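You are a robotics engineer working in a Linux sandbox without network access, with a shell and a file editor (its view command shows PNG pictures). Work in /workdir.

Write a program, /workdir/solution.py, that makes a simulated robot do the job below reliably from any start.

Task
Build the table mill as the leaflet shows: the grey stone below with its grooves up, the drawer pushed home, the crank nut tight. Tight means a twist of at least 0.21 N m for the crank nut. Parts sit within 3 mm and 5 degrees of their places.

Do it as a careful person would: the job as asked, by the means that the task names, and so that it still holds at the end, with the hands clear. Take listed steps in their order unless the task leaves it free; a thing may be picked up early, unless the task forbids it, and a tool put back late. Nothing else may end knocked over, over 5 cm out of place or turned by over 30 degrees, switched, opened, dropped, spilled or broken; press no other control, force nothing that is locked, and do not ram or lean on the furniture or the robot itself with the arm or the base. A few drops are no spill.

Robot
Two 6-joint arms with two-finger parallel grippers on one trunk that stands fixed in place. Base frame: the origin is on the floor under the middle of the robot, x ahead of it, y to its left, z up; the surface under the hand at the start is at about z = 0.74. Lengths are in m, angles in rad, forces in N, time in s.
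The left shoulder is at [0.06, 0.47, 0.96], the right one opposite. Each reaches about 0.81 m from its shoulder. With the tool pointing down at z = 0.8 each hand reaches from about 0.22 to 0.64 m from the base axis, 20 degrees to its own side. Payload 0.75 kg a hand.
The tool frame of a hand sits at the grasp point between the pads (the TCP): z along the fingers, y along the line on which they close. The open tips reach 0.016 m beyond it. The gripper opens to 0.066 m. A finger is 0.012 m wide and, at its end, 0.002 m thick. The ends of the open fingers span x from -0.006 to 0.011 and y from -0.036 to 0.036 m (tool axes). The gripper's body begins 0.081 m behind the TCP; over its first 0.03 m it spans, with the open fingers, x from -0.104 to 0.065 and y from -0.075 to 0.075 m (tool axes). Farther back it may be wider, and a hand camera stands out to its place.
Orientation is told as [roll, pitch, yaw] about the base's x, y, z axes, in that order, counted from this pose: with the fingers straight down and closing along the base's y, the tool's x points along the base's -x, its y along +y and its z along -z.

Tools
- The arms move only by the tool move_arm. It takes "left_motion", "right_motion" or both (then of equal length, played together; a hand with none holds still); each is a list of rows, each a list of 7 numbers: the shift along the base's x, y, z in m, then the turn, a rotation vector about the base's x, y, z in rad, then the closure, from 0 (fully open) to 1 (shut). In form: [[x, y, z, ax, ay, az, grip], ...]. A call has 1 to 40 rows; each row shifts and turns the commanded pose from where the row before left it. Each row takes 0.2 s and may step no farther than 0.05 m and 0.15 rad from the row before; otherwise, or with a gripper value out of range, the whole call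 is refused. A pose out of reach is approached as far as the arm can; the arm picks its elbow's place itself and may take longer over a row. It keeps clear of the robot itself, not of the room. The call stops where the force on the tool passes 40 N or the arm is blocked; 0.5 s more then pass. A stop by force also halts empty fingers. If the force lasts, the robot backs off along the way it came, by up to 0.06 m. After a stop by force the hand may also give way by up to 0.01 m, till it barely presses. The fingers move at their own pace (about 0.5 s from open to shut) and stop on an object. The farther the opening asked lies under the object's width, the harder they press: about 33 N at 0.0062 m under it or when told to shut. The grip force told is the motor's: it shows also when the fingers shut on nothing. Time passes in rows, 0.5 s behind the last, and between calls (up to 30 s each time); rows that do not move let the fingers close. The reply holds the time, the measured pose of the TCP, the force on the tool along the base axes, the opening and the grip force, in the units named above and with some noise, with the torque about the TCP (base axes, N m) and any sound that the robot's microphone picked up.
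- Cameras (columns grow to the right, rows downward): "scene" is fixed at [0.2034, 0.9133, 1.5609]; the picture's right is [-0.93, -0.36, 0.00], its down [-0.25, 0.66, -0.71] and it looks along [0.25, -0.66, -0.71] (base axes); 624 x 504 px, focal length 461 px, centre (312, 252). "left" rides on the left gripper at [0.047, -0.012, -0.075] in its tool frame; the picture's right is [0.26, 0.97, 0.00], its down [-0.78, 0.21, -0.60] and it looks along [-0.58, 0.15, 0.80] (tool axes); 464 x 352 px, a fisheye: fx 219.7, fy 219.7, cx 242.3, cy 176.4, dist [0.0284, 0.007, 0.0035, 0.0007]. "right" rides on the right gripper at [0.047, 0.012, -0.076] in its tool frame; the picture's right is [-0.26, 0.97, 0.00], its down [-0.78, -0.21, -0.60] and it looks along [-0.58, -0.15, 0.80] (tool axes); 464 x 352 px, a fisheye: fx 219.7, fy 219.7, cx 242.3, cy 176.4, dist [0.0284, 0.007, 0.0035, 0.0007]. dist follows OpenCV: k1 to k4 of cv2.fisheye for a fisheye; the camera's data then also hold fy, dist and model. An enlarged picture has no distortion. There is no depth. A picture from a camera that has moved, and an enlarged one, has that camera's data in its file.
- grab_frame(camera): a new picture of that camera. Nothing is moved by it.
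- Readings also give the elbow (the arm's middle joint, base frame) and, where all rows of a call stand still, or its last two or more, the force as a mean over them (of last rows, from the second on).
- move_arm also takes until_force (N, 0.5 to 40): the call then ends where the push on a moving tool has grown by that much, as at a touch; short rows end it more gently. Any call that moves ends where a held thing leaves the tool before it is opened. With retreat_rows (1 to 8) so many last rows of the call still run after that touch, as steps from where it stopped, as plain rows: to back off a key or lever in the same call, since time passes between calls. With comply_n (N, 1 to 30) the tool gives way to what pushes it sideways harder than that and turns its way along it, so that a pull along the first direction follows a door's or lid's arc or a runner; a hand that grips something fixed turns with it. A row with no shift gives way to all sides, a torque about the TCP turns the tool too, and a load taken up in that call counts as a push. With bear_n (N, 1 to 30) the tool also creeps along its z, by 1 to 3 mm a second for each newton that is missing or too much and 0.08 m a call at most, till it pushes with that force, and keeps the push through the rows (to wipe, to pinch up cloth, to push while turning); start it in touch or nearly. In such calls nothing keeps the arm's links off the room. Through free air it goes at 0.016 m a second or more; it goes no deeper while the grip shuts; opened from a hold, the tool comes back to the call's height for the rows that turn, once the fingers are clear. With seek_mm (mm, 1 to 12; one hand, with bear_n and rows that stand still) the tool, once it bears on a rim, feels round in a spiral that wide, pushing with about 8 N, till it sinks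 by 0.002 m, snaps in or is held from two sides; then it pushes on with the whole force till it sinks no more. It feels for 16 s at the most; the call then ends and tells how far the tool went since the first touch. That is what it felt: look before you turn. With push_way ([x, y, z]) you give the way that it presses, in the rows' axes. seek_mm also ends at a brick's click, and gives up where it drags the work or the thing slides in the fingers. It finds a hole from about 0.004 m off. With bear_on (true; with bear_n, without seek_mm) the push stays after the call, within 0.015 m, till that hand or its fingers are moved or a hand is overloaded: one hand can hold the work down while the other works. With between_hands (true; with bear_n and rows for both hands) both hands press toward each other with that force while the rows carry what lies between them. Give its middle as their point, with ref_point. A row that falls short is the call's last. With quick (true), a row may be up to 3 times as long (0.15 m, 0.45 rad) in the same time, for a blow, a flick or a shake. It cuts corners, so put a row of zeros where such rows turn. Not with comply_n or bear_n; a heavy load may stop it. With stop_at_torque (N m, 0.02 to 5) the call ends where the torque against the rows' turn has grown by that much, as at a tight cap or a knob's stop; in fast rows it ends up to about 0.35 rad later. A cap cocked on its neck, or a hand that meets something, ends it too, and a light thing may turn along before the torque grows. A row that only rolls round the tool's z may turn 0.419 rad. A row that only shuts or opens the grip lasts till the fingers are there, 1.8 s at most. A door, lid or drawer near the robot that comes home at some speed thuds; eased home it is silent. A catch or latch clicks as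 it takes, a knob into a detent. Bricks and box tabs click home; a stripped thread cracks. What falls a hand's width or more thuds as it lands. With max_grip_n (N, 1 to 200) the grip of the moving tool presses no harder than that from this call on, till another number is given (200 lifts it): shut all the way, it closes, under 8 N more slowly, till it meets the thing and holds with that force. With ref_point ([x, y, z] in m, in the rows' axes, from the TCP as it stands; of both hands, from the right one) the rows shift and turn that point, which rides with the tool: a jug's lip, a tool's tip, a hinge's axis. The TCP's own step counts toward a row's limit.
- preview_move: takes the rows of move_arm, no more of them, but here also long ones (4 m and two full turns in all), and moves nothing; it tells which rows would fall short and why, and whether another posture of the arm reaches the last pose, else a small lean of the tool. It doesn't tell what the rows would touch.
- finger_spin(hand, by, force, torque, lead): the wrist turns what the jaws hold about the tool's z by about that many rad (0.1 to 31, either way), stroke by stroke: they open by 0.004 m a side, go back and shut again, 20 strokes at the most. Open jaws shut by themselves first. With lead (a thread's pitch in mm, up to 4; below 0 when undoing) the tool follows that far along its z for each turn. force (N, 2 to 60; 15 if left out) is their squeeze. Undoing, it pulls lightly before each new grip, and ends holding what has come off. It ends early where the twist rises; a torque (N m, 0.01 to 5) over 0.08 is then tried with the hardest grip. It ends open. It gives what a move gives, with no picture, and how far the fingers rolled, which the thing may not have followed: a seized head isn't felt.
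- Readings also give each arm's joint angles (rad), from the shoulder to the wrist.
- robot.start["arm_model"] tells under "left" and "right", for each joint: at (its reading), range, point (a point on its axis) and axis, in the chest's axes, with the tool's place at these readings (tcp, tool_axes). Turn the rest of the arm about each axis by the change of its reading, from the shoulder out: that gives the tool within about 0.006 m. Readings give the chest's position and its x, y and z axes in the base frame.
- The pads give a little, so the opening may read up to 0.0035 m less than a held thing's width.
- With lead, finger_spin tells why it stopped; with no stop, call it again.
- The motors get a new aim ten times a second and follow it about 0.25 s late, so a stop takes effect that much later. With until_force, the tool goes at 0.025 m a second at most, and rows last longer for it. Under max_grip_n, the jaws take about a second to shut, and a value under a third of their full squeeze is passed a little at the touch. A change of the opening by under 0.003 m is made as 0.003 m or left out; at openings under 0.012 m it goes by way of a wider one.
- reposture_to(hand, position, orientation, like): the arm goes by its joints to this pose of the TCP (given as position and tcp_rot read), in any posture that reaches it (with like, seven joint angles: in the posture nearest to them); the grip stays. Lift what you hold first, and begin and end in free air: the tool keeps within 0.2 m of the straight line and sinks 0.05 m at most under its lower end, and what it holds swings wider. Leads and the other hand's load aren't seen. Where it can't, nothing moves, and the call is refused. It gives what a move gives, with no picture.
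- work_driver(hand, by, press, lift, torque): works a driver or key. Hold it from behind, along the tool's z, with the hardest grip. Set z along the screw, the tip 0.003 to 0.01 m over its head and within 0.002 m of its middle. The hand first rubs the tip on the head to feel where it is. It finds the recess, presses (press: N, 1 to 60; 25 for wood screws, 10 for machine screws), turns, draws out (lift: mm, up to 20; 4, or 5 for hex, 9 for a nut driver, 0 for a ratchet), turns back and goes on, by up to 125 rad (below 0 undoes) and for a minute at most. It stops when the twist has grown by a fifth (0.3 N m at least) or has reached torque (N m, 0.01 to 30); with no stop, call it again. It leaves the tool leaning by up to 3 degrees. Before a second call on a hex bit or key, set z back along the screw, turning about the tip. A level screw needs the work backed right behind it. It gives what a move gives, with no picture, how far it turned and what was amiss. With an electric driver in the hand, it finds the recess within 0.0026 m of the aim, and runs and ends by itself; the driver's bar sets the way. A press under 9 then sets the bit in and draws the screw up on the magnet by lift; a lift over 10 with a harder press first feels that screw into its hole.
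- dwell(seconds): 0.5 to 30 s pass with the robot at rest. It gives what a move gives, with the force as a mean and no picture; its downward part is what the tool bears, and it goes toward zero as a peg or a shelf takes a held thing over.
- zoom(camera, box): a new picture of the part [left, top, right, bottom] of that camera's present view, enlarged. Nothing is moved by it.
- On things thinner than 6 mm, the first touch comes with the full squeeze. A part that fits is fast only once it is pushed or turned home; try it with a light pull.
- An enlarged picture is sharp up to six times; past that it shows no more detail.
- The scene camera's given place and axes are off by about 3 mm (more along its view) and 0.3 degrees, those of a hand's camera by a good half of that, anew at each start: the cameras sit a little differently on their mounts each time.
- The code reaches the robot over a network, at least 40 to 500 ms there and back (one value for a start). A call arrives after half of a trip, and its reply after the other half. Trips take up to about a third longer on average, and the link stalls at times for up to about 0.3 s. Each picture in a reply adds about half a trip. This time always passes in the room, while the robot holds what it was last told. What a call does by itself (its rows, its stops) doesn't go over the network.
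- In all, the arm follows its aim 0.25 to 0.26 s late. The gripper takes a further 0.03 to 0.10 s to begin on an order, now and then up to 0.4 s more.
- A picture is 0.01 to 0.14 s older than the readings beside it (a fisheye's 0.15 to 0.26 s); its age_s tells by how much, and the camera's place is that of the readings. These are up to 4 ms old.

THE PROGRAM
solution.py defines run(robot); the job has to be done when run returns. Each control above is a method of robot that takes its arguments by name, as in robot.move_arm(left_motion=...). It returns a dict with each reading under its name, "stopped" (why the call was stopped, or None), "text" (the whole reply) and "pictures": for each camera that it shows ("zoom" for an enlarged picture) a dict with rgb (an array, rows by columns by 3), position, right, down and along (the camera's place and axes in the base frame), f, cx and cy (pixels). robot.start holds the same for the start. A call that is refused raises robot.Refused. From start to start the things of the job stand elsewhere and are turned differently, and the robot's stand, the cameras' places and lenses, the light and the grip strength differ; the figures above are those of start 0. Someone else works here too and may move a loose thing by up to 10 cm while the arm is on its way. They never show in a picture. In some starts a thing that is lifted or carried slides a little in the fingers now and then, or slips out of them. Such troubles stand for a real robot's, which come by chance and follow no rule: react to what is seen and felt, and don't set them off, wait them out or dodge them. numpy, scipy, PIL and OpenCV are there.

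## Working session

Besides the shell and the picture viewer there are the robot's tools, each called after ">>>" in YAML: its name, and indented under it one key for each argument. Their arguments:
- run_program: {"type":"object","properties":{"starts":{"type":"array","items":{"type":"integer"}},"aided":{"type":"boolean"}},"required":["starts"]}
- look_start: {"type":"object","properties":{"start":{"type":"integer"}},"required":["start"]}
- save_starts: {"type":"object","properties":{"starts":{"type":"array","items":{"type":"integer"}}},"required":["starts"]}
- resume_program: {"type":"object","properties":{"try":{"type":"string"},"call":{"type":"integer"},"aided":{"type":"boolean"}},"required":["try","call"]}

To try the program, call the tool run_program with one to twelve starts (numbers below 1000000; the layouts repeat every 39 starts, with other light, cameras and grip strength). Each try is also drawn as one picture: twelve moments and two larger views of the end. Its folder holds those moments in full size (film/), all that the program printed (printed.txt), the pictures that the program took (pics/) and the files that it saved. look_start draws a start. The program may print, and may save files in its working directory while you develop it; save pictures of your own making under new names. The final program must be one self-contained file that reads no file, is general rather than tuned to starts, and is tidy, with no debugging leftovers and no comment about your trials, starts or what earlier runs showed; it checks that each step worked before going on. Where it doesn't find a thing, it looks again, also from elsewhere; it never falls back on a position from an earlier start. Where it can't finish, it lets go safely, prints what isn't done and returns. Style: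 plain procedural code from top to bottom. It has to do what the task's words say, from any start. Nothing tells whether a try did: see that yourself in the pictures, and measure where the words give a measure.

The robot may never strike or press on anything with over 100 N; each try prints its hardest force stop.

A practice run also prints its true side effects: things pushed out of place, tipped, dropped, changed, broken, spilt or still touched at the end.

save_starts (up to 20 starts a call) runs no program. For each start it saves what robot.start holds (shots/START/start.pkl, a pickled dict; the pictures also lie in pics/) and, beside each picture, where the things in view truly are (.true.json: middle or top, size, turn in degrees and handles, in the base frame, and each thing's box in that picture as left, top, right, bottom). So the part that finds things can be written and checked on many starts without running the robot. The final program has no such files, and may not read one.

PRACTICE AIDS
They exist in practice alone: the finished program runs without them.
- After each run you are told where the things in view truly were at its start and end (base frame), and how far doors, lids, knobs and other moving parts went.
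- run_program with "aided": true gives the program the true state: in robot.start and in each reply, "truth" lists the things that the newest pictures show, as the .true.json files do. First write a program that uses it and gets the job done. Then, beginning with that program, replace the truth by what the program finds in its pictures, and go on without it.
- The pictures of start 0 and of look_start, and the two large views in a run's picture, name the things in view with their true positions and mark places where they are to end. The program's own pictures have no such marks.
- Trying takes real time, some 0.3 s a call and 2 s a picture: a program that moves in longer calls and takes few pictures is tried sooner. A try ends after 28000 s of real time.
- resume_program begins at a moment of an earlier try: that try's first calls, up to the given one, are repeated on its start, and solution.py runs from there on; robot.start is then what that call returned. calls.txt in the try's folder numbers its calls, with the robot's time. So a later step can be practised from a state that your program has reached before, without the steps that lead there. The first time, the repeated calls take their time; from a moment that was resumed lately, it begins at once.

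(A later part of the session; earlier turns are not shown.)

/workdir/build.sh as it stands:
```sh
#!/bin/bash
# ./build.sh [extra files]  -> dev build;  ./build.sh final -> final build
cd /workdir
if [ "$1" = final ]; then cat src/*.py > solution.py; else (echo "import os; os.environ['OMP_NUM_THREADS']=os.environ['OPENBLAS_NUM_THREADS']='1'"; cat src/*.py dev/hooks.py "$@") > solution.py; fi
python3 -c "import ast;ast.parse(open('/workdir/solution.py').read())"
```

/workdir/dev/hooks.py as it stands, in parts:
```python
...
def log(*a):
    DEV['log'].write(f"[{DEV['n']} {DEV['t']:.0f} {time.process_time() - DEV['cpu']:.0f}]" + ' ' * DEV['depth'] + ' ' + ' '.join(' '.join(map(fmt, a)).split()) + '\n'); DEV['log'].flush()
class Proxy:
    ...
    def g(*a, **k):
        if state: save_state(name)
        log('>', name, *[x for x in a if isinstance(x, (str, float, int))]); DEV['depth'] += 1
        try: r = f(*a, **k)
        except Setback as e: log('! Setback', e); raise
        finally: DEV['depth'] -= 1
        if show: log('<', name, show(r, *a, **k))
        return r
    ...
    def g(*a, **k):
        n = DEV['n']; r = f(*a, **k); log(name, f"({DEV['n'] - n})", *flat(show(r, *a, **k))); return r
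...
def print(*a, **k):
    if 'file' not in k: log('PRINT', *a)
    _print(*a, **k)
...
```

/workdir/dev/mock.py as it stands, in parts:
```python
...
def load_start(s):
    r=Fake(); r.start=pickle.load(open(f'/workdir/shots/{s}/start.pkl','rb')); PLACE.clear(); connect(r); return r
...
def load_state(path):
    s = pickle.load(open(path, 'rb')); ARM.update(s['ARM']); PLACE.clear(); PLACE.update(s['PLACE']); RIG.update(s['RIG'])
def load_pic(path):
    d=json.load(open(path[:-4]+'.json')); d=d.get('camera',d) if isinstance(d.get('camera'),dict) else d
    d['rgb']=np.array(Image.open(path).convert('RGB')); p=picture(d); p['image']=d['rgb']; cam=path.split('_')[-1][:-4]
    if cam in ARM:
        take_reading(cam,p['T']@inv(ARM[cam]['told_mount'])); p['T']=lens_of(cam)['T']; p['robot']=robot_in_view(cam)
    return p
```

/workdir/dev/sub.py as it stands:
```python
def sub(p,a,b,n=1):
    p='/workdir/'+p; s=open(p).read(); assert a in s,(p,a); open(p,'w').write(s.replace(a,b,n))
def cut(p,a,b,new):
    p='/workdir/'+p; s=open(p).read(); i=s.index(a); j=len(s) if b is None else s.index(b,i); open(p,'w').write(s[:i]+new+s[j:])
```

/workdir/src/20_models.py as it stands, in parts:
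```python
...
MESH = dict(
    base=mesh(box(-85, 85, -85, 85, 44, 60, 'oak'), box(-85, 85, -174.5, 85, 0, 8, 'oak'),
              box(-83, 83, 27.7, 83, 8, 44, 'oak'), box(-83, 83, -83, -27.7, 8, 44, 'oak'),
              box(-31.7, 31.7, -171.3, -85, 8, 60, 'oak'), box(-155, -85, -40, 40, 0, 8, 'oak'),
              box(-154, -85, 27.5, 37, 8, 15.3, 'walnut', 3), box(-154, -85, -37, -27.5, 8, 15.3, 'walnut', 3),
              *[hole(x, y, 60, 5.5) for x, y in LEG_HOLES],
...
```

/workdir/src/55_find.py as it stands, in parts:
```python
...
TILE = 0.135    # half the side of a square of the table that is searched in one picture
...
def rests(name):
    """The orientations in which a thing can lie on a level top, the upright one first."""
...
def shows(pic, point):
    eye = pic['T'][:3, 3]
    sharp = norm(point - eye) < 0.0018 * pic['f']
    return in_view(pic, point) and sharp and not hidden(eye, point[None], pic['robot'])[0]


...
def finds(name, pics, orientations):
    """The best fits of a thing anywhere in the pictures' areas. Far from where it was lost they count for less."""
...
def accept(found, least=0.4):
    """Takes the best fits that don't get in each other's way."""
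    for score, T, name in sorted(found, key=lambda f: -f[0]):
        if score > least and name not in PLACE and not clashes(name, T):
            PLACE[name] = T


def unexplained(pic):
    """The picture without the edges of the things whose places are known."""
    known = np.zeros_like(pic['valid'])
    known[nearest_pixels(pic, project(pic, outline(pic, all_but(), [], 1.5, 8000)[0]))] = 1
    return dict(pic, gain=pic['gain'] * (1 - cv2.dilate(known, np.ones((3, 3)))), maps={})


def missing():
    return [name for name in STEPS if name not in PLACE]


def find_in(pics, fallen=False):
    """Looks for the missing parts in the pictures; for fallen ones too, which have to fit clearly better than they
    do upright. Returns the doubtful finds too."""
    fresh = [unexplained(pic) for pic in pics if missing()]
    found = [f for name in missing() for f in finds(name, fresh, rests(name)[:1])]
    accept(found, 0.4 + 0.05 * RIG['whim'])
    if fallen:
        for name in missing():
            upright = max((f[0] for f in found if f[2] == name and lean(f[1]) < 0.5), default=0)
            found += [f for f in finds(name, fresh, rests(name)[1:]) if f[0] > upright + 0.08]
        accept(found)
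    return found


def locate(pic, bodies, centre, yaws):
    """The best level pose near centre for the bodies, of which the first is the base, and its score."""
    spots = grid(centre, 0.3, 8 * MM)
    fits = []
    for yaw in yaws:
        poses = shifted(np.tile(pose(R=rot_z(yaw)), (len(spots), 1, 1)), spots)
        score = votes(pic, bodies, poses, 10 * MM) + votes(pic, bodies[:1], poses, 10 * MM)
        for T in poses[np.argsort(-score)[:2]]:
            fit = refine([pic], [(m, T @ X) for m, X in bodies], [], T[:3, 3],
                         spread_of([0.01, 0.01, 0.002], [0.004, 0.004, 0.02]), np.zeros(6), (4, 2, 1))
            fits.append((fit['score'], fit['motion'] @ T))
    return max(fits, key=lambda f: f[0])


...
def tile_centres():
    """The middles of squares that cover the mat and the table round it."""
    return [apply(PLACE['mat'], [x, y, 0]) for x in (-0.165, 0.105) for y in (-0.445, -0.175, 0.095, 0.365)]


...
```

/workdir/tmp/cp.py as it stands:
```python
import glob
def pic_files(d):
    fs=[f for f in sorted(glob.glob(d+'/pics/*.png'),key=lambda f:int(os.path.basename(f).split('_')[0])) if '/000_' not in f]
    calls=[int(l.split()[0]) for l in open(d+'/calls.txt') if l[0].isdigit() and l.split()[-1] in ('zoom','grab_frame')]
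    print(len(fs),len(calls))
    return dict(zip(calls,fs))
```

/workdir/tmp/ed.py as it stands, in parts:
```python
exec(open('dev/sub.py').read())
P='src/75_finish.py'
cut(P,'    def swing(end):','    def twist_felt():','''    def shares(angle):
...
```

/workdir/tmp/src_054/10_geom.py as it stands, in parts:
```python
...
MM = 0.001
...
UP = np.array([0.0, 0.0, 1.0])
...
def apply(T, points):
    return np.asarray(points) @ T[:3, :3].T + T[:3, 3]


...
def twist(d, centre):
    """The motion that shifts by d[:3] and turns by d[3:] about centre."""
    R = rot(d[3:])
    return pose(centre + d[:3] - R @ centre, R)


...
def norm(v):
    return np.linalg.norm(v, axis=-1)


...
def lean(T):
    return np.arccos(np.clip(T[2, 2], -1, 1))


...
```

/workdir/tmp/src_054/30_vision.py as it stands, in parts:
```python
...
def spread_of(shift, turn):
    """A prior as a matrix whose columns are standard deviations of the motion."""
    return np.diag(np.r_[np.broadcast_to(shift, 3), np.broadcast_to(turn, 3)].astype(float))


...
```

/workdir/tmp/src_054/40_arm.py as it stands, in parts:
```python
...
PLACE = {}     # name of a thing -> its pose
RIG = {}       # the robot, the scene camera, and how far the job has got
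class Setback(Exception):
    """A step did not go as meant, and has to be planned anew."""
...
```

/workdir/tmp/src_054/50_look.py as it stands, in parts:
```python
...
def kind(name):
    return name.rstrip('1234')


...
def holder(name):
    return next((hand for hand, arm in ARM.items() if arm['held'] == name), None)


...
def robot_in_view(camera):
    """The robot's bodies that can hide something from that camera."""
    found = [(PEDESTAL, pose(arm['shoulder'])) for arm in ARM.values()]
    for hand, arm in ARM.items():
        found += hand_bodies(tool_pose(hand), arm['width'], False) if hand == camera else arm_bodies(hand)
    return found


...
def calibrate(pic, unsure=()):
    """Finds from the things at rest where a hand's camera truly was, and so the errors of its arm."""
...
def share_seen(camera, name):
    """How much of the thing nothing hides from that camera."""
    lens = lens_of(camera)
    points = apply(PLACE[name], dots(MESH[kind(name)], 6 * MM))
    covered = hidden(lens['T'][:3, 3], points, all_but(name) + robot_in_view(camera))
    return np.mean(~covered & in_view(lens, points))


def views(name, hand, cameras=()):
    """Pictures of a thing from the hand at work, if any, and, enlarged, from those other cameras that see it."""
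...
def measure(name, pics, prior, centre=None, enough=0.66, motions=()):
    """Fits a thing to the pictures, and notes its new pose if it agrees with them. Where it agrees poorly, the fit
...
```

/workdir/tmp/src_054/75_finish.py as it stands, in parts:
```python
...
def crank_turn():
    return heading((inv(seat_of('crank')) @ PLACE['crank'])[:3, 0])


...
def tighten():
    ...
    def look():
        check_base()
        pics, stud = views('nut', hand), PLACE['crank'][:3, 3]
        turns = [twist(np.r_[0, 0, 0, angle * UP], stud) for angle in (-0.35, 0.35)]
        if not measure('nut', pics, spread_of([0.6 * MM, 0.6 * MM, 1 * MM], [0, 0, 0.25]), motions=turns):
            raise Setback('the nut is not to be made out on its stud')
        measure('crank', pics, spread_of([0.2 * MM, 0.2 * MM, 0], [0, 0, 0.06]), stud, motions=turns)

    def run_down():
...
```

View /workdir/tmp/a.png

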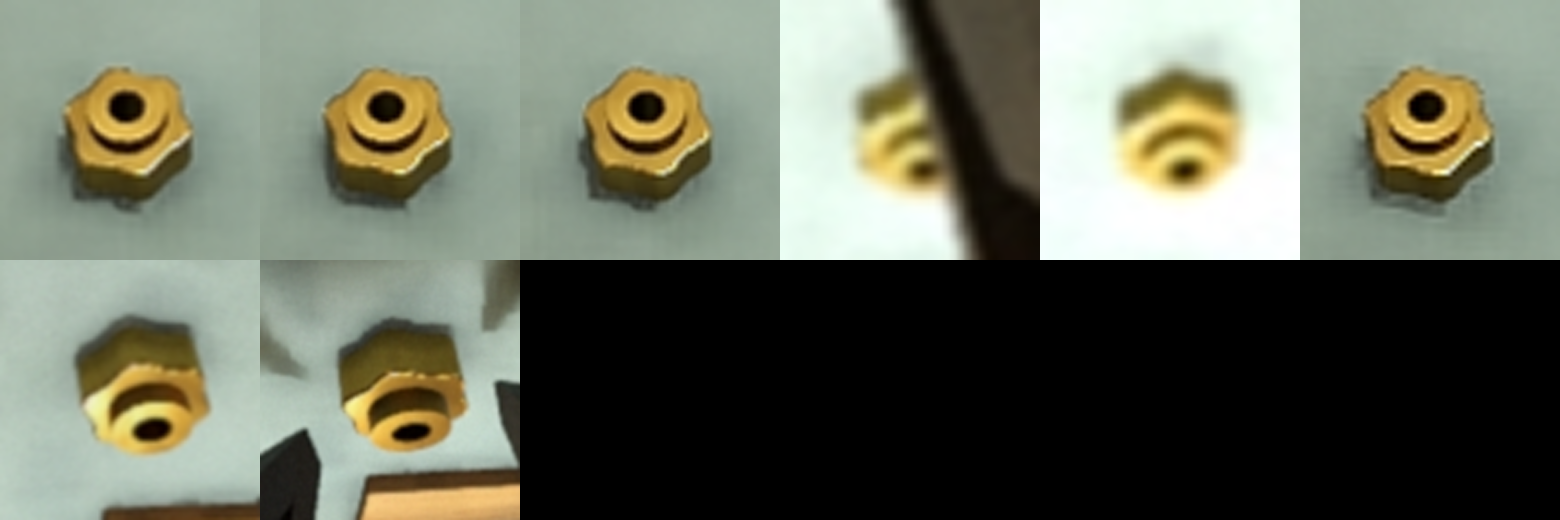

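```bash
cd /workdir && export OMP_NUM_THREADS=1 OPENBLAS_NUM_THREADS=1 && python3 - <<'EOF'
exec(open('dev/sub.py').read())
s=open('src/55_find.py').read()
a=s.index('def find_in('); b=s.index('def locate(')
s=s[:a]+'''def find_in(pics, fallen=False):
    """Looks for the missing parts in the pictures. Fallen ones, which have to fit clearly better than they do upright,
    are looked for where a lost part seems to stand, and if asked everywhere. Returns the doubtful finds too."""
    fresh = [unexplained(pic) for pic in pics if missing()]

    def best(name):
        return max((f for f in found if f[2] == name), key=lambda f: f[0], default=(0, None))[:2]

    def fallen_finds(name, pics):
        return [f for f in finds(name, pics, rests(name)[1:]) if f[0] > best(name)[0] + 0.08]

    found = [f for name in missing() for f in finds(name, fresh, rests(name)[:1])]
    for name in missing():
        if name in RIG['lost'] and best(name)[0] > 0.3:
            centre = apply(best(name)[1], MESH[kind(name)]['centre'])
            found += fallen_finds(name, [dict(pic, areas=[(centre, 0.015)]) for pic in fresh if shows(pic, centre)])
    accept(found)
    for name in missing() if fallen else []:
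        found += fallen_finds(name, fresh)
    accept(found)
    return found


'''+s[b:]
open('src/55_find.py','w').write(s)
EOF
cat > tmp/n5.py <<'EOF'
exec(open('/workdir/dev/mock.py').read()); exec(open('tmp/cp.py').read())
import re
# every take_stock with a search in the given dev runs: first pass on the scene tiles
for d in sys.argv[1:]:
    F=pic_files(d); lines=open(d+'/log.txt').read().split('\n'); s=int(d.split('start')[-1])
    states=sorted(int(f.split('_')[-1][:-4]) for f in glob.glob(d+'/dbg/state_*.pkl') if 'end' not in f)
    for i,l in enumerate(lines):
        if '> take_stock' not in l: continue
        n0=int(l[1:].split()[0])
        calls={int(x.split()[0]):x.split()[-1] for x in open(d+'/calls.txt') if x[0].isdigit()}
        n=n0+1
        while n<n0+60 and not all(calls.get(n+k)=='zoom' for k in range(9)): n+=1
        while calls.get(n)=='zoom': n+=1
        nxt=[x for x in states if x>=n-1]
        if not nxt: continue
        load_start(s%39); load_state(d+f'/dbg/state_{n0}.pkl'); before=set(PLACE); L0=dict(RIG['lost'])
        load_state(d+f'/dbg/state_{nxt[0]}.pkl')
        names=[x for x in RIG['lost'] if x in PLACE and x not in RIG['mounted'] and not holder(x) and (x not in before or x not in L0)]
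        if not names: continue
        k=8+bool(RIG['mounted']); cs=tile_centres()+[PLACE['base'][:3,3]]*(k-8)
        pics=[]
        for m_,c in zip(range(n-k,n),cs):
            p=load_pic(F[m_]); p['T']=RIG['scene']['T']; p['areas']=[(c,TILE)]; pics.append(p)
        old={x:PLACE.pop(x) for x in names}; t=time.time(); f=find_in(pics)
        for x in names:
            b=max([g for g in f if g[2]==x],key=lambda g:g[0])
            up=max([g[0] for g in f if g[2]==x and lean(g[1])<0.5],default=0)
            print(d[5:],n0,x,x in PLACE,f'{b[0]:.2f} up {up:.2f}','axis',b[1][:3,2].round(2),'was',old[x][:3,2].round(2),'off',round(1e3*norm(apply(b[1],MESH[kind(x)]['centre'])-apply(old[x],MESH[kind(x)]['centre']))),f'{time.time()-t:.0f}s',flush=True)
EOF
python3 tmp/n5.py runs/060_start3 runs/059_start0 > tmp/n5a.txt 2>&1 & python3 tmp/n5.py runs/060_start2 runs/059_start1 > tmp/n5b.txt 2>&1; wait; cat tmp/n5a.txt tmp/n5b.txt; grep -c "measure crank False" runs/05[23]*/log.txt
```

```text
1114 1114
060_start3 62 drawer False 0.07 up 0.07 axis [ 0.01 -0.06  1.  ] was [-0.   -0.01  1.  ] off 97 5s
060_start3 257 spindle False 0.37 up 0.37 axis [0. 0. 1.] was [ 0.46 -0.89  0.01] off 767 3s
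060_start3 312 spindle False 0.36 up 0.36 axis [0. 0. 1.] was [ 0.47 -0.88 -0.01] off 740 3s
060_start3 367 spindle False 0.35 up 0.35 axis [0. 0. 1.] was [0. 0. 1.] off 0 3s
060_start3 1201 hopper False 0.13 up 0.13 axis [-0.01 -0.    1.  ] was [-0.09 -0.93  0.36] off 21 4s
060_start3 1330 crank False -0.06 up -0.06 axis [ 0. -0.  1.] was [-0.   -0.01  1.  ] off 163 5s
060_start3 1486 nut True 0.51 up 0.41 axis [-0.    0.01 -1.  ] was [ 0. -0.  1.] off 3 6s
110 110
059_start0 194 nut False 0.18 up 0.18 axis [-0.  0.  1.] was [-1.    0.    0.01] off 5 4s
612 612
060_start2 119 bed False 0.25 up 0.25 axis [ 0.01 -0.01  1.  ] was [ 0. -0.  1.] off 112 3s
060_start2 209 spindle False 0.04 up 0.04 axis [-0.  0.  1.] was [0. 0. 1.] off 351 2s
060_start2 311 rynd False 0.05 up 0.05 axis [-0.  0.  1.] was [0.   0.01 1.  ] off 500 3s
060_start2 1246 crank False 0.02 up 0.02 axis [0. 0. 1.] was [ 0.   -0.01  1.  ] off 359 5s
060_start2 1351 lid False 0.05 up 0.05 axis [ 0.07 -0.09  0.99] was [ 0. -0.  1.] off 351 4s
294 294
059_start1 63 nut False 0.23 up 0.23 axis [ 0. -0.  1.] was [0. 0. 1.] off 8 4s
059_start1 139 nut False 0.24 up 0.24 axis [ 0. -0.  1.] was [0.01 0.   1.  ] off 8 4s
059_start1 215 nut False 0.23 up 0.23 axis [0.01 0.01 1.  ] was [0.01 0.   1.  ] off 0 4s
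059_start1 290 nut False 0.23 up 0.23 axis [ 0. -0.  1.] was [0.02 0.01 1.  ] off 8 4s
059_start1 366 nut False 0.23 up 0.23 axis [ 0. -0.  1.] was [0.51 0.86 0.01] off 6 4s
runs/052_start101/log.txt:0
runs/052_start105/log.txt:0
runs/052_start106/log.txt:0
runs/052_start108/log.txt:0
runs/052_start110/log.txt:2
runs/052_start112/log.txt:0
runs/052_start82/log.txt:0
runs/052_start87/log.txt:0
runs/052_start89/log.txt:0
runs/052_start97/log.txt:0
runs/053_start104/log.txt:0
runs/053_start107/log.txt:0
runs/053_start109/log.txt:0
runs/053_start111/log.txt:0
runs/053_start121/log.txt:0
runs/053_start81/log.txt:0
runs/053_start86/log.txt:0
runs/053_start88/log.txt:0
runs/053_start90/log.txt:0
runs/053_start91/log.txt:0
runs/053_start92/log.txt:0
runs/053_start94/log.txt:0
```

```bash
cd /workdir && export OMP_NUM_THREADS=1 OPENBLAS_NUM_THREADS=1 && python3 - <<'EOF'
exec(open('dev/sub.py').read())
sub('tmp/n5.py',"""        n=n0+1
        while n<n0+60 and not all(calls.get(n+k)=='zoom' for k in range(9)): n+=1
        while calls.get(n)=='zoom': n+=1
""","""        ms=[int(x[1:].split()[0]) for x in lines[i:i+60] if ' measure ' in x or ' finds ' in x or '> mount' in x]
        ms=[x for x in ms if all(calls.get(x-k)=='zoom' for k in range(8))]
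        if not ms: continue
        n=ms[0]+1
""")
EOF
(timeout 400 python3 tmp/n5.py runs/060_start3 runs/052_start* > tmp/n5a.txt 2>&1 &  timeout 400 python3 tmp/n5.py runs/060_start2 runs/053_start* > tmp/n5b.txt 2>&1; wait); grep -h start tmp/n5a.txt tmp/n5b.txt; tail -3 tmp/n5a.txt tmp/n5b.txt; grep -B3 -A3 "measure crank False" runs/052_start110/log.txt | cut -c1-150
```

```text
060_start3 62 drawer True 0.61 up 0.61 axis [-0.   -0.01  1.  ] was [-0.   -0.01  1.  ] off 0 7s
060_start3 257 spindle False 0.37 up 0.37 axis [0. 0. 1.] was [ 0.46 -0.89  0.01] off 767 3s
060_start3 312 spindle False 0.36 up 0.36 axis [0. 0. 1.] was [ 0.47 -0.88 -0.01] off 740 3s
060_start3 367 spindle False 0.35 up 0.35 axis [0. 0. 1.] was [0. 0. 1.] off 0 3s
060_start3 1201 hopper False 0.13 up 0.13 axis [-0.01 -0.    1.  ] was [-0.09 -0.93  0.36] off 21 4s
060_start3 1330 crank True 0.54 up 0.54 axis [-0.   -0.01  1.  ] was [-0.   -0.01  1.  ] off 0 8s
060_start3 1486 nut True 0.51 up 0.41 axis [-0.    0.01 -1.  ] was [ 0. -0.  1.] off 3 6s
052_start101 348 case True 0.60 up 0.60 axis [-0.01 -0.    1.  ] was [-0.01 -0.    1.  ] off 0 4s
052_start106 927 hopper True 0.58 up 0.58 axis [-0.  0.  1.] was [-0.  0.  1.] off 0 5s
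052_start108 54 case False 0.31 up 0.31 axis [-0.01 -0.    1.  ] was [ 0. -0.  1.] off 1 4s
052_start108 305 rynd False 0.22 up 0.13 axis [ 0.18  0.1  -0.98] was [ 0.25  0.06 -0.97] off 5 3s
052_start108 353 rynd False 0.19 up 0.14 axis [ 0.23 -0.02 -0.97] was [0. 0. 1.] off 467 3s
052_start110 128 crank True 0.50 up 0.50 axis [0.   0.01 1.  ] was [0.   0.01 1.  ] off 0 8s
052_start110 206 spindle False 0.34 up 0.34 axis [-0. -0.  1.] was [-0.01  1.   -0.01] off 616 3s
052_start110 231 spindle False 0.27 up 0.27 axis [-0. -0.  1.] was [0. 0. 1.] off 0 2s
052_start89 343 runner True 0.61 up 0.61 axis [ 0. -0.  1.] was [ 0. -0.  1.] off 0 4s
060_start2 119 bed True 0.57 up 0.57 axis [ 0. -0.  1.] was [ 0. -0.  1.] off 0 5s
060_start2 209 spindle True 0.50 up 0.50 axis [0. 0. 1.] was [0. 0. 1.] off 0 4s
060_start2 311 rynd True 0.58 up 0.58 axis [0.   0.01 1.  ] was [0.   0.01 1.  ] off 0 3s
060_start2 1246 crank True 0.57 up 0.57 axis [ 0.   -0.01  1.  ] was [ 0.   -0.01  1.  ] off 0 8s
060_start2 1351 lid True 0.69 up 0.69 axis [ 0. -0.  1.] was [ 0. -0.  1.] off 0 6s
    F=pic_files(d); lines=open(d+'/log.txt').read().split('\n'); s=int(d.split('start')[-1])
FileNotFoundError: [Errno 2] No such file or directory: 'runs/053_start104/calls.txt'
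[123 262 56]  calibrate right True score 0.62/633 [0.1 0 0.2 0.2 0.4 0.1] r [0.4 -0.6 -0.4 1.3 2.1 -0.9]
[124 262 58]  measure drawer True score 0.60 l:0.68/114 r:0.52/73 s:0.58/118 moved [3.2 0.5 0.3 -0.5 -2.5 -3.6]
[125 262 58] > mount bed
[128 262 60]  measure crank False score 0.06 s:0.06/300 moved [0 0 0 0 0 0]
[128 262 60]  all_in_place (3) False
[128 262 60]  > take_stock
[129 278 60]   travel (1) left [1.7 -3.9 0.4 1.3 -2.5 5.6]
--
[141 282 61]   measure leg1 True score 0.62 s:0.63/127 s:0.58/115 s:0.64/95 moved [-0.1 0.2 0.1 2.9 -1.5 0]
[141 282 61]   measure frame True score 0.78 s:0.77/300 s:0.77/300 s:0.79/300 s:0.78/300 moved [0 0.1 0.1 0 0 0]
[141 282 62]   measure hopper True score 0.72 s:0.70/300 s:0.74/300 s:0.73/300 s:0.73/300 moved [-0.6 2.3 1.2 1.2 0 0.7]
[141 282 65]   measure crank False score 0.06 s:0.05/208 s:0.06/177 s:0.07/151 s:0.06/172 moved [0 0 0 0 0 0]
[141 282 66]   measure lid True score 0.84 s:0.83/234 s:0.84/204 s:0.82/180 s:0.83/242 moved [0.3 -1.6 -1 -0.7 -0.7 0.6]
[141 282 66]   measure nut True score 0.74 s:0.75/88 s:0.74/78 s:0.71/66 s:0.73/64 moved [0 0 0 -0.3 -2.7 -6.5]
[141 282 72]   finds crank True 0.49@[331. 138.] 0.48@[331. 138.] 0.12@[285. 105.] 0.11@[298. 144.] 0.11@[292. 73.]
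tail: option used in invalid context -- 3
```

```bash
cd /workdir && export OMP_NUM_THREADS=1 OPENBLAS_NUM_THREADS=1 && python3 - <<'EOF'
exec(open('dev/sub.py').read())
sub('src/75_finish.py',"""        turns = [twist(np.r_[0, 0, 0, angle * UP], stud) for angle in (-0.35, 0.35)]
        if not measure('nut', pics, spread_of([0.6 * MM, 0.6 * MM, 1 * MM], [0, 0, 0.25]), motions=turns):
            raise Setback('the nut is not to be made out on its stud')
        measure('crank', pics, spread_of([0.2 * MM, 0.2 * MM, 0], [0, 0, 0.06]), stud, motions=turns)
""","""        turns = [twist(np.r_[0, 0, 0, way * 0.35 * k * UP], stud) for k in range(1, 6) for way in (-1, 1)]
        if not measure('nut', pics, spread_of([0.6 * MM, 0.6 * MM, 1 * MM], [0, 0, 0.25]), motions=turns[:2]):
            raise Setback('the nut is not to be made out on its stud')
        prior = spread_of([0.2 * MM, 0.2 * MM, 0], [0, 0, 0.06])
        if not measure('crank', pics, prior, stud, motions=turns[:2]):
            measure('crank', pics + views('crank', None, ['scene']), prior, stud, motions=turns)
""")
EOF
cat > tmp/n6.py <<'EOF'
exec(open('/workdir/dev/mock.py').read()); exec(open('tmp/cp.py').read())
d='runs/060_start3'; F=pic_files(d)
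r=load_start(3); load_state(d+'/dbg/state_1657.pkl')
for n in (1673,1691,1709,1715):
    load_state(d+'/dbg/state_1657.pkl')
    p=load_pic(F[n]); p['camera']='right'; print(calibrate(p,['nut','crank']))
    z=load_pic(F[n-1]); z['T']=RIG['scene']['T']; z['robot']=robot_in_view('scene')
    stud=PLACE['crank'][:3,3]; t=time.time()
    turns = [twist(np.r_[0, 0, 0, way * 0.35 * k * UP], stud) for k in range(1, 6) for way in (-1, 1)]
    prior = spread_of([0.2 * MM, 0.2 * MM, 0], [0, 0, 0.06])
    a=measure('crank',[p],prior,stud,motions=turns[:2]); b=a or measure('crank',[p,z],prior,stud,motions=turns)
    print(n,a,b,np.degrees(crank_turn()),share_seen('scene','crank'),time.time()-t)
EOF
python3 tmp/n6.py
```

```text
1114 1114
True
1673 True True -0.529797479508973 0.0 0.8427045345306396
True
1691 False False -0.05218593943948357 0.0 3.253204345703125
True
1709 False True -57.7590705813189 0.0 2.4361307621002197
True
1715 False True -57.98214788561541 0.0 3.2283289432525635
```

```bash
cd /workdir && ./build.sh final && awk 'length>120' solution.py | wc -l && python3 -m pyflakes solution.py 2>&1 | head; grep -nE "open\(|pickle|DEV|import" solution.py; cp solution.py tmp/solution_061.py && rm -rf tmp/src_061 && cp -r src tmp/src_061
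```

```text
0
python3.13: No module named pyflakes
1:from contextlib import suppress
3:import cv2
4:import numpy as np
5:from scipy.spatial import ConvexHull, cKDTree
6:from scipy.spatial.transform import Rotation
```

>>> run_program:
  starts: [225,226,227,228,229,230,231,232,233,234]

```text
start 225: the program ran to its end; ended at 1815 s after 1373 calls; force stops 0; side effects: none; picture: runs/061_start225/film.png
truly, at the start (base frame, m): flour drawer middle [0.295, -0.069, 0.768], turned 92.0 degrees; bed stone middle [0.542, 0.34, 0.764], turned -15.0 degrees; mill spindle middle [0.35, 0.52, 0.784], turned -90.0 degrees; iron rynd middle [0.316, 0.33, 0.759], turned 56.0 degrees; runner stone middle [0.415, 0.335, 0.767], turned -90.0 degrees; stone case middle [0.557, 0.55, 0.789], turned -178.0 degrees; brass damsel middle [0.485, 0.429, 0.779], turned 36.0 degrees; turned leg middle [0.35, -0.165, 0.817], turned -90.0 degrees; turned leg middle [0.35, -0.215, 0.817], turned -90.0 degrees; turned leg middle [0.35, -0.265, 0.817], turned -90.0 degrees; turned leg middle [0.35, -0.315, 0.817], turned -90.0 degrees; hopper frame middle [0.575, -0.299, 0.758], turned 165.0 degrees; mill hopper middle [0.565, -0.105, 0.788], turned -90.0 degrees; hopper lid middle [0.455, -0.075, 0.767], turned -90.0 degrees; crank handle middle [0.295, 0.224, 0.775], turned -106.0 degrees; crank nut middle [0.36, 0.025, 0.761], turned -90.0 degrees
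truly, at the end (base frame, m): flour drawer middle [0.467, 0.155, 0.776], turned -90.0 degrees; runner stone middle [0.525, 0.156, 0.853], turned 150.0 degrees; stone case middle [0.525, 0.155, 0.849], turned -180.0 degrees; turned leg middle [0.593, 0.087, 0.862], turned -46.0 degrees; turned leg middle [0.593, 0.223, 0.862], turned -91.0 degrees; turned leg middle [0.457, 0.223, 0.862], turned 1.0 degrees; turned leg middle [0.457, 0.087, 0.862], turned 25.0 degrees; hopper frame middle [0.525, 0.155, 0.918], turned -90.0 degrees; mill hopper middle [0.526, 0.154, 0.946], turned 0.0 degrees; hopper lid middle [0.525, 0.154, 0.99], turned -91.0 degrees; crank handle middle [0.524, 0.006, 0.841], turned -91.0 degrees; crank nut middle [0.525, 0.015, 0.841], turned -133.0 degrees
The mill is built and its nut is tight.

start 226: the program ran to its end; ended at 1192 s after 769 calls; force stops 0; side effects: none; picture: runs/061_start226/film.png
truly, at the start (base frame, m): flour drawer middle [0.319, -0.086, 0.768], turned -23.0 degrees; bed stone middle [0.56, 0.335, 0.764], turned -90.0 degrees; mill spindle middle [0.35, 0.52, 0.784], turned -90.0 degrees; iron rynd middle [0.395, 0.498, 0.759], turned -10.0 degrees; runner stone middle [0.407, 0.346, 0.767], turned -10.0 degrees; stone case middle [0.59, 0.552, 0.788], turned -116.0 degrees; brass damsel middle [0.308, 0.256, 0.779], turned -5.0 degrees; turned leg middle [0.35, -0.165, 0.817], turned -90.0 degrees; turned leg middle [0.35, -0.215, 0.817], turned -90.0 degrees; turned leg middle [0.35, -0.265, 0.817], turned -90.0 degrees; turned leg middle [0.35, -0.315, 0.817], turned -90.0 degrees; hopper frame middle [0.536, -0.311, 0.758], turned 169.0 degrees; mill hopper middle [0.591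, -0.105, 0.788], turned -24.0 degrees; hopper lid middle [0.455, -0.075, 0.767], turned -90.0 degrees; crank handle middle [0.309, 0.133, 0.775], turned 106.0 degrees; crank nut middle [0.36, 0.025, 0.761], turned -90.0 degrees
truly, at the end (base frame, m): flour drawer middle [0.467, 0.154, 0.776], turned -90.0 degrees; bed stone middle [0.524, 0.155, 0.824], turned -75.0 degrees; mill spindle middle [0.337, -0.064, 0.784], turned 134.0 degrees; iron rynd middle [0.395, 0.498, 0.759], turned -10.0 degrees; runner stone middle [0.407, 0.346, 0.767], turned -10.0 degrees; stone case middle [0.59, 0.552, 0.788], turned -116.0 degrees; brass damsel middle [0.308, 0.256, 0.779], turned -5.0 degrees; turned leg middle [0.35, -0.165, 0.817], turned -90.0 degrees; turned leg middle [0.35, -0.215, 0.817], turned -90.0 degrees; turned leg middle [0.35, -0.265, 0.817], turned -90.0 degrees; turned leg middle [0.35, -0.315, 0.817], turned -90.0 degrees; hopper frame middle [0.536, -0.311, 0.758], turned 169.0 degrees; mill hopper middle [0.591, -0.105, 0.788], turned -24.0 degrees; hopper lid middle [0.455, -0.075, 0.767], turned -90.0 degrees; crank handle middle [0.309, 0.133, 0.775], turned 106.0 degrees; crank nut middle [0.36, 0.025, 0.761], turned -90.0 degrees
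Trying anew: the spindle is not to be made out in the left hand.
Trying anew: the spindle had to be laid down again.
Trying anew: the spindle has moved.
Trying anew: the spindle had to be laid down again.
Trying anew: the spindle had to be laid down again.
Trying anew: the spindle had to be laid down again.
Trying anew: the spindle had to be laid down again.
Trying anew: the spindle had to be laid down again.
Trying anew: the spindle had to be laid down again.
Not done: spindle, rynd, runner, case, damsel, leg1, leg2, leg3, leg4, frame, hopper, crank, lid, nut, tightening.

start 227: the program ran to its end; ended at 1965 s after 1512 calls; force stops 0; side effects: none; picture: runs/061_start227/film.png
truly, at the start (base frame, m): flour drawer middle [0.308, -0.028, 0.768], turned 179.0 degrees; bed stone middle [0.587, 0.339, 0.764], turned -98.0 degrees; mill spindle middle [0.35, 0.52, 0.784], turned -90.0 degrees; iron rynd middle [0.285, 0.332, 0.759], turned 112.0 degrees; runner stone middle [0.42, 0.327, 0.767], turned 46.0 degrees; stone case middle [0.534, 0.554, 0.789], turned -110.0 degrees; brass damsel middle [0.553, 0.421, 0.779], turned -22.0 degrees; turned leg middle [0.35, -0.165, 0.817], turned -90.0 degrees; turned leg middle [0.35, -0.215, 0.817], turned -90.0 degrees; turned leg middle [0.35, -0.265, 0.817], turned -90.0 degrees; turned leg middle [0.35, -0.315, 0.817], turned -90.0 degrees; hopper frame middle [0.487, -0.307, 0.758], turned -104.0 degrees; mill hopper middle [0.602, -0.136, 0.788], turned 175.0 degrees; hopper lid middle [0.455, -0.075, 0.767], turned -90.0 degrees; crank handle middle [0.315, 0.183, 0.775], turned -68.0 degrees; crank nut middle [0.36, 0.025, 0.761], turned -90.0 degrees
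truly, at the end (base frame, m): flour drawer middle [0.467, 0.155, 0.776], turned -90.0 degrees; runner stone middle [0.526, 0.155, 0.853], turned 166.0 degrees; stone case middle [0.525, 0.154, 0.849], turned -90.0 degrees; brass damsel middle [0.524, 0.155, 0.877], turned -83.0 degrees; turned leg middle [0.592, 0.087, 0.862], turned -44.0 degrees; turned leg middle [0.593, 0.223, 0.862], turned -104.0 degrees; turned leg middle [0.457, 0.224, 0.862], turned -3.0 degrees; turned leg middle [0.456, 0.087, 0.862], turned 164.0 degrees; hopper frame middle [0.525, 0.156, 0.918], turned -90.0 degrees; mill hopper middle [0.526, 0.156, 0.946], turned -1.0 degrees; hopper lid middle [0.526, 0.155, 0.99], turned -91.0 degrees; crank handle middle [0.525, 0.007, 0.841], turned -91.0 degrees
The mill is built and its nut is tight.

start 228: the program ran to its end; ended at 2243 s after 1601 calls; force stops 0; side effects: none; picture: runs/061_start228/film.png
truly, at the start (base frame, m): flour drawer middle [0.35, 0.116, 0.768], turned 59.0 degrees; bed stone middle [0.61, 0.285, 0.764], turned -90.0 degrees; mill spindle middle [0.4, 0.47, 0.784], turned -90.0 degrees; iron rynd middle [0.322, 0.531, 0.756], turned -4.0 degrees; runner stone middle [0.457, 0.349, 0.767], turned -167.0 degrees; stone case middle [0.534, 0.505, 0.789], turned -89.0 degrees; brass damsel middle [0.35, 0.478, 0.779], turned 29.0 degrees; turned leg middle [0.4, -0.215, 0.817], turned -90.0 degrees; turned leg middle [0.4, -0.265, 0.817], turned -90.0 degrees; turned leg middle [0.4, -0.315, 0.817], turned -90.0 degrees; turned leg middle [0.4, -0.365, 0.817], turned -90.0 degrees; hopper frame middle [0.628, -0.387, 0.758], turned 29.0 degrees; mill hopper middle [0.622, -0.183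, 0.788], turned -89.0 degrees; hopper lid middle [0.505, -0.125, 0.767], turned -90.0 degrees; crank handle middle [0.358, 0.229, 0.775], turned -96.0 degrees; crank nut middle [0.41, -0.025, 0.761], turned -90.0 degrees
truly, at the end (base frame, m): flour drawer middle [0.517, 0.103, 0.776], turned -90.0 degrees; runner stone middle [0.575, 0.103, 0.853], turned -74.0 degrees; stone case middle [0.575, 0.105, 0.849], turned 179.0 degrees; turned leg middle [0.644, 0.172, 0.862], turned -92.0 degrees; turned leg middle [0.508, 0.173, 0.862], turned 21.0 degrees; turned leg middle [0.508, 0.037, 0.862], turned -151.0 degrees; hopper frame middle [0.576, 0.103, 0.918], turned 90.0 degrees; mill hopper middle [0.575, 0.103, 0.946], turned -1.0 degrees; hopper lid middle [0.576, 0.104, 0.99], turned -91.0 degrees; crank handle middle [0.574, -0.044, 0.841], turned -91.0 degrees; crank nut middle [0.575, -0.036, 0.841], turned -136.0 degrees
The mill is built and its nut is tight.

start 229: the program ran to its end; ended at 2336 s after 1578 calls; force stops 0; side effects: none; picture: runs/061_start229/film.png
truly, at the start (base frame, m): flour drawer middle [0.282, -0.081, 0.768], turned -179.0 degrees; bed stone middle [0.611, 0.347, 0.764], turned -71.0 degrees; mill spindle middle [0.35, 0.52, 0.784], turned -90.0 degrees; iron rynd middle [0.274, 0.456, 0.757], turned -114.0 degrees; runner stone middle [0.415, 0.335, 0.767], turned -90.0 degrees; stone case middle [0.519, 0.593, 0.787], turned -103.0 degrees; brass damsel middle [0.287, 0.573, 0.779], turned 30.0 degrees; turned leg middle [0.35, -0.165, 0.817], turned -90.0 degrees; turned leg middle [0.35, -0.215, 0.817], turned -90.0 degrees; turned leg middle [0.35, -0.265, 0.817], turned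 -90.0 degrees; turned leg middle [0.35, -0.315, 0.817], turned -90.0 degrees; hopper frame middle [0.492, -0.304, 0.758], turned -116.0 degrees; mill hopper middle [0.582, -0.107, 0.788], turned 159.0 degrees; hopper lid middle [0.455, -0.075, 0.767], turned -90.0 degrees; crank handle middle [0.316, 0.336, 0.775], turned -90.0 degrees; crank nut middle [0.36, 0.025, 0.761], turned -90.0 degrees
truly, at the end (base frame, m): flour drawer middle [0.467, 0.153, 0.776], turned -90.0 degrees; runner stone middle [0.525, 0.155, 0.853], turned 18.0 degrees; stone case middle [0.524, 0.155, 0.849], turned -90.0 degrees; brass damsel middle [0.524, 0.155, 0.877], turned -164.0 degrees; turned leg middle [0.593, 0.086, 0.862], turned -29.0 degrees; turned leg middle [0.593, 0.223, 0.862], turned -86.0 degrees; turned leg middle [0.457, 0.223, 0.862], turned -117.0 degrees; turned leg middle [0.456, 0.086, 0.862], turned 20.0 degrees; hopper frame middle [0.525, 0.154, 0.918], turned -90.0 degrees; mill hopper middle [0.524, 0.155, 0.946], turned -91.0 degrees; hopper lid middle [0.525, 0.154, 0.99], turned -91.0 degrees; crank handle middle [0.524, 0.005, 0.841], turned -91.0 degrees; crank nut middle [0.524, 0.014, 0.841], turned -137.0 degrees
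The mill is built and its nut is tight.

start 230: the program ran to its end; ended at 2795 s after 1537 calls; force stops 0; side effects: none; picture: runs/061_start230/film.png
truly, at the start (base frame, m): flour drawer middle [0.316, -0.061, 0.768], turned 22.0 degrees; bed stone middle [0.611, 0.357, 0.764], turned -104.0 degrees; mill spindle middle [0.35, 0.52, 0.784], turned -90.0 degrees; iron rynd middle [0.344, 0.569, 0.759], turned 113.0 degrees; runner stone middle [0.412, 0.403, 0.767], turned -176.0 degrees; stone case middle [0.593, 0.556, 0.787], turned -103.0 degrees; brass damsel middle [0.457, 0.521, 0.779], turned -75.0 degrees; turned leg middle [0.35, -0.165, 0.817], turned -90.0 degrees; turned leg middle [0.35, -0.215, 0.817], turned -90.0 degrees; turned leg middle [0.35, -0.265, 0.817], turned -90.0 degrees; turned leg middle [0.35, -0.315, 0.817], turned -90.0 degrees; hopper frame middle [0.5, -0.318, 0.758], turned -79.0 degrees; mill hopper middle [0.629, -0.101, 0.788], turned -178.0 degrees; hopper lid middle [0.455, -0.075, 0.767], turned -90.0 degrees; crank handle middle [0.316, 0.337, 0.775], turned -90.0 degrees; crank nut middle [0.36, 0.025, 0.761], turned -90.0 degrees
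truly, at the end (base frame, m): flour drawer middle [0.467, 0.155, 0.776], turned -90.0 degrees; runner stone middle [0.526, 0.154, 0.853], turned 34.0 degrees; stone case middle [0.525, 0.155, 0.849], turned -134.0 degrees; brass damsel middle [0.525, 0.155, 0.877], turned 150.0 degrees; turned leg middle [0.594, 0.087, 0.862], turned -29.0 degrees; turned leg middle [0.593, 0.223, 0.862], turned -92.0 degrees; turned leg middle [0.457, 0.223, 0.862], turned -152.0 degrees; turned leg middle [0.458, 0.086, 0.862], turned 30.0 degrees; hopper frame middle [0.525, 0.155, 0.918], turned -90.0 degrees; mill hopper middle [0.525, 0.156, 0.946], turned -90.0 degrees; hopper lid middle [0.525, 0.155, 0.99], turned -90.0 degrees; crank handle middle [0.527, 0.007, 0.841], turned -91.0 degrees; crank nut middle [0.526, 0.015, 0.841], turned -134.0 degrees
The mill is built and its nut is tight.

start 231: the program ran to its end; ended at 2099 s after 1445 calls; force stops 0; side effects: none; picture: runs/061_start231/film.png
truly, at the start (base frame, m): flour drawer middle [0.283, -0.192, 0.768], turned 10.0 degrees; bed stone middle [0.56, 0.335, 0.764], turned -90.0 degrees; mill spindle middle [0.35, 0.52, 0.784], turned -90.0 degrees; iron rynd middle [0.291, 0.452, 0.759], turned -104.0 degrees; runner stone middle [0.415, 0.335, 0.767], turned -90.0 degrees; stone case middle [0.505, 0.476, 0.789], turned 16.0 degrees; brass damsel middle [0.332, 0.558, 0.779], turned 92.0 degrees; turned leg middle [0.35, -0.165, 0.817], turned -90.0 degrees; turned leg middle [0.35, -0.215, 0.817], turned -90.0 degrees; turned leg middle [0.35, -0.265, 0.817], turned -90.0 degrees; turned leg middle [0.35, -0.315, 0.817], turned -90.0 degrees; hopper frame middle [0.566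, -0.313, 0.758], turned 138.0 degrees; mill hopper middle [0.565, -0.105, 0.788], turned -90.0 degrees; hopper lid middle [0.455, -0.075, 0.767], turned -90.0 degrees; crank handle middle [0.327, 0.292, 0.775], turned 93.0 degrees; crank nut middle [0.36, 0.025, 0.761], turned -90.0 degrees
truly, at the end (base frame, m): flour drawer middle [0.467, 0.154, 0.776], turned -90.0 degrees; runner stone middle [0.525, 0.151, 0.853], turned 31.0 degrees; stone case middle [0.525, 0.154, 0.849], turned 47.0 degrees; brass damsel middle [0.524, 0.153, 0.877], turned -176.0 degrees; turned leg middle [0.593, 0.221, 0.862], turned -105.0 degrees; turned leg middle [0.457, 0.222, 0.862], turned -118.0 degrees; turned leg middle [0.457, 0.086, 0.862], turned 29.0 degrees; hopper frame middle [0.524, 0.153, 0.918], turned -90.0 degrees; mill hopper middle [0.525, 0.153, 0.946], turned 0.0 degrees; hopper lid middle [0.525, 0.153, 0.99], turned -91.0 degrees; crank handle middle [0.524, 0.005, 0.841], turned -90.0 degrees; crank nut middle [0.524, 0.014, 0.841], turned -77.0 degrees
The mill is built and its nut is tight.

start 232: the program ran to its end; ended at 2194 s after 1466 calls; force stops 0; side effects: none; picture: runs/061_start232/film.png
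truly, at the start (base frame, m): flour drawer middle [0.348, -0.08, 0.768], turned -90.0 degrees; bed stone middle [0.557, 0.374, 0.764], turned 81.0 degrees; mill spindle middle [0.35, 0.52, 0.784], turned -90.0 degrees; iron rynd middle [0.35, 0.445, 0.759], turned -90.0 degrees; runner stone middle [0.415, 0.335, 0.767], turned -90.0 degrees; stone case middle [0.488, 0.532, 0.789], turned 127.0 degrees; brass damsel middle [0.295, 0.532, 0.779], turned -13.0 degrees; turned leg middle [0.35, -0.165, 0.817], turned -90.0 degrees; turned leg middle [0.35, -0.215, 0.817], turned -90.0 degrees; turned leg middle [0.35, -0.265, 0.817], turned -90.0 degrees; turned leg middle [0.35, -0.315, 0.817], turned -90.0 degrees; hopper frame middle [0.539, -0.326, 0.758], turned 67.0 degrees; mill hopper middle [0.627, -0.101, 0.788], turned 37.0 degrees; hopper lid middle [0.455, -0.075, 0.767], turned -90.0 degrees; crank handle middle [0.332, 0.324, 0.775], turned 90.0 degrees; crank nut middle [0.36, 0.025, 0.761], turned -90.0 degrees
truly, at the end (base frame, m): flour drawer middle [0.466, 0.155, 0.776], turned -91.0 degrees; stone case middle [0.523, 0.155, 0.849], turned 179.0 degrees; brass damsel middle [0.524, 0.153, 0.877], turned 77.0 degrees; turned leg middle [0.591, 0.084, 0.862], turned -30.0 degrees; turned leg middle [0.593, 0.221, 0.862], turned -93.0 degrees; turned leg middle [0.458, 0.223, 0.862], turned -121.0 degrees; turned leg middle [0.455, 0.087, 0.862], turned 165.0 degrees; hopper frame middle [0.524, 0.154, 0.918], turned 89.0 degrees; mill hopper middle [0.525, 0.155, 0.946], turned 179.0 degrees; hopper lid middle [0.525, 0.154, 0.99], turned -91.0 degrees; crank handle middle [0.522, 0.006, 0.841], turned -91.0 degrees; crank nut middle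 [0.522, 0.014, 0.841], turned -137.0 degrees
The mill is built and its nut is tight.

start 233: the program ran to its end; ended at 638 s after 528 calls; force stops 1, the hardest at 47 N; side effects: quern spindle is still touched; picture: runs/061_start233/film.png
truly, at the start (base frame, m): flour drawer middle [0.332, -0.086, 0.768], turned 106.0 degrees; bed stone middle [0.56, 0.335, 0.764], turned -90.0 degrees; mill spindle middle [0.35, 0.52, 0.784], turned -90.0 degrees; iron rynd middle [0.301, 0.239, 0.759], turned 57.0 degrees; runner stone middle [0.411, 0.345, 0.767], turned 72.0 degrees; stone case middle [0.578, 0.516, 0.789], turned -27.0 degrees; brass damsel middle [0.41, 0.452, 0.779], turned 92.0 degrees; turned leg middle [0.35, -0.165, 0.817], turned -90.0 degrees; turned leg middle [0.35, -0.215, 0.817], turned -90.0 degrees; turned leg middle [0.35, -0.265, 0.817], turned -90.0 degrees; turned leg middle [0.35, -0.315, 0.817], turned -90.0 degrees; hopper frame middle [0.586, -0.312, 0.758], turned -162.0 degrees; mill hopper middle [0.586, -0.096, 0.788], turned -19.0 degrees; hopper lid middle [0.455, -0.075, 0.767], turned -90.0 degrees; crank handle middle [0.293, 0.363, 0.775], turned -85.0 degrees; crank nut middle [0.36, 0.025, 0.761], turned -90.0 degrees
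truly, at the end (base frame, m): flour drawer middle [0.467, 0.153, 0.776], turned -90.0 degrees; bed stone middle [0.524, 0.154, 0.824], turned -58.0 degrees; mill spindle middle [0.498, 0.151, 0.903], turned 92.0 degrees; iron rynd middle [0.301, 0.239, 0.759], turned 57.0 degrees; runner stone middle [0.411, 0.345, 0.767], turned 72.0 degrees; stone case middle [0.578, 0.516, 0.789], turned -27.0 degrees; brass damsel middle [0.41, 0.452, 0.779], turned 92.0 degrees; turned leg middle [0.35, -0.165, 0.817], turned -90.0 degrees; turned leg middle [0.35, -0.215, 0.817], turned -90.0 degrees; hopper frame middle [0.586, -0.312, 0.758], turned -162.0 degrees; mill hopper middle [0.586, -0.096, 0.788], turned -19.0 degrees; hopper lid middle [0.455, -0.075, 0.767], turned -90.0 degrees; crank handle middle [0.293, 0.362, 0.775], turned -85.0 degrees; crank nut middle [0.36, 0.025, 0.761], turned -90.0 degrees; mill frame middle [0.49, 0.109, 0.801], turned -90.0 degrees; mill parts board middle [0.455, 0.11, 0.758], turned -90.0 degrees
Trying anew: the left arm stopped in row 7 (left hand): the force on the tool passed its limit at 47 N (the readings are from after the stop).
Trying anew: there is no place to put the spindle down.
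Trying anew: there is no place to put the spindle down.
Trying anew: there is no place to put the spindle down.
Trying anew: there is no place to put the spindle down.
Trying anew: there is no place to put the spindle down.
Trying anew: there is no place to put the spindle down.
Trying anew: there is no place to put the spindle down.
Trying anew: there is no place to put the spindle down.
Not done: spindle, rynd, runner, case, damsel, leg1, leg2, leg3, leg4, frame, hopper, crank, lid, nut, tightening.

start 234: the program ran to its end; ended at 2299 s after 1445 calls; force stops 0; side effects: none; picture: runs/061_start234/film.png
truly, at the start (base frame, m): flour drawer middle [0.305, -0.043, 0.768], turned 116.0 degrees; bed stone middle [0.597, 0.356, 0.764], turned -52.0 degrees; mill spindle middle [0.35, 0.52, 0.784], turned -90.0 degrees; iron rynd middle [0.296, 0.436, 0.759], turned 98.0 degrees; runner stone middle [0.424, 0.34, 0.767], turned 158.0 degrees; stone case middle [0.54, 0.53, 0.789], turned -103.0 degrees; brass damsel middle [0.393, 0.47, 0.779], turned 149.0 degrees; turned leg middle [0.35, -0.165, 0.817], turned -90.0 degrees; turned leg middle [0.35, -0.215, 0.817], turned -90.0 degrees; turned leg middle [0.35, -0.265, 0.817], turned -90.0 degrees; turned leg middle [0.35, -0.315, 0.817], turned -90.0 degrees; hopper frame middle [0.521, -0.32, 0.758], turned 8.0 degrees; mill hopper middle [0.627, -0.109, 0.788], turned -151.0 degrees; hopper lid middle [0.455, -0.075, 0.767], turned -90.0 degrees; crank handle middle [0.291, 0.558, 0.775], turned 65.0 degrees; crank nut middle [0.36, 0.025, 0.761], turned -90.0 degrees
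truly, at the end (base frame, m): flour drawer middle [0.467, 0.155, 0.776], turned -90.0 degrees; runner stone middle [0.525, 0.155, 0.853], turned 5.0 degrees; stone case middle [0.525, 0.155, 0.849], turned -90.0 degrees; brass damsel middle [0.525, 0.155, 0.877], turned 11.0 degrees; turned leg middle [0.593, 0.086, 0.862], turned -44.0 degrees; turned leg middle [0.593, 0.223, 0.862], turned -90.0 degrees; turned leg middle [0.457, 0.224, 0.862], turned 1.0 degrees; turned leg middle [0.457, 0.087, 0.862], turned 27.0 degrees; hopper frame middle [0.526, 0.155, 0.918], turned 90.0 degrees; mill hopper middle [0.525, 0.155, 0.946], turned -1.0 degrees; hopper lid middle [0.525, 0.154, 0.99], turned -91.0 degrees; crank handle middle [0.525, 0.007, 0.841], turned -90.0 degrees; crank nut middle [0.525, 0.015, 0.841], turned -137.0 degrees
Trying anew: the right arm stopped in row 4 (right hand): the held thing left the tool.
The mill is built and its nut is tight.
```

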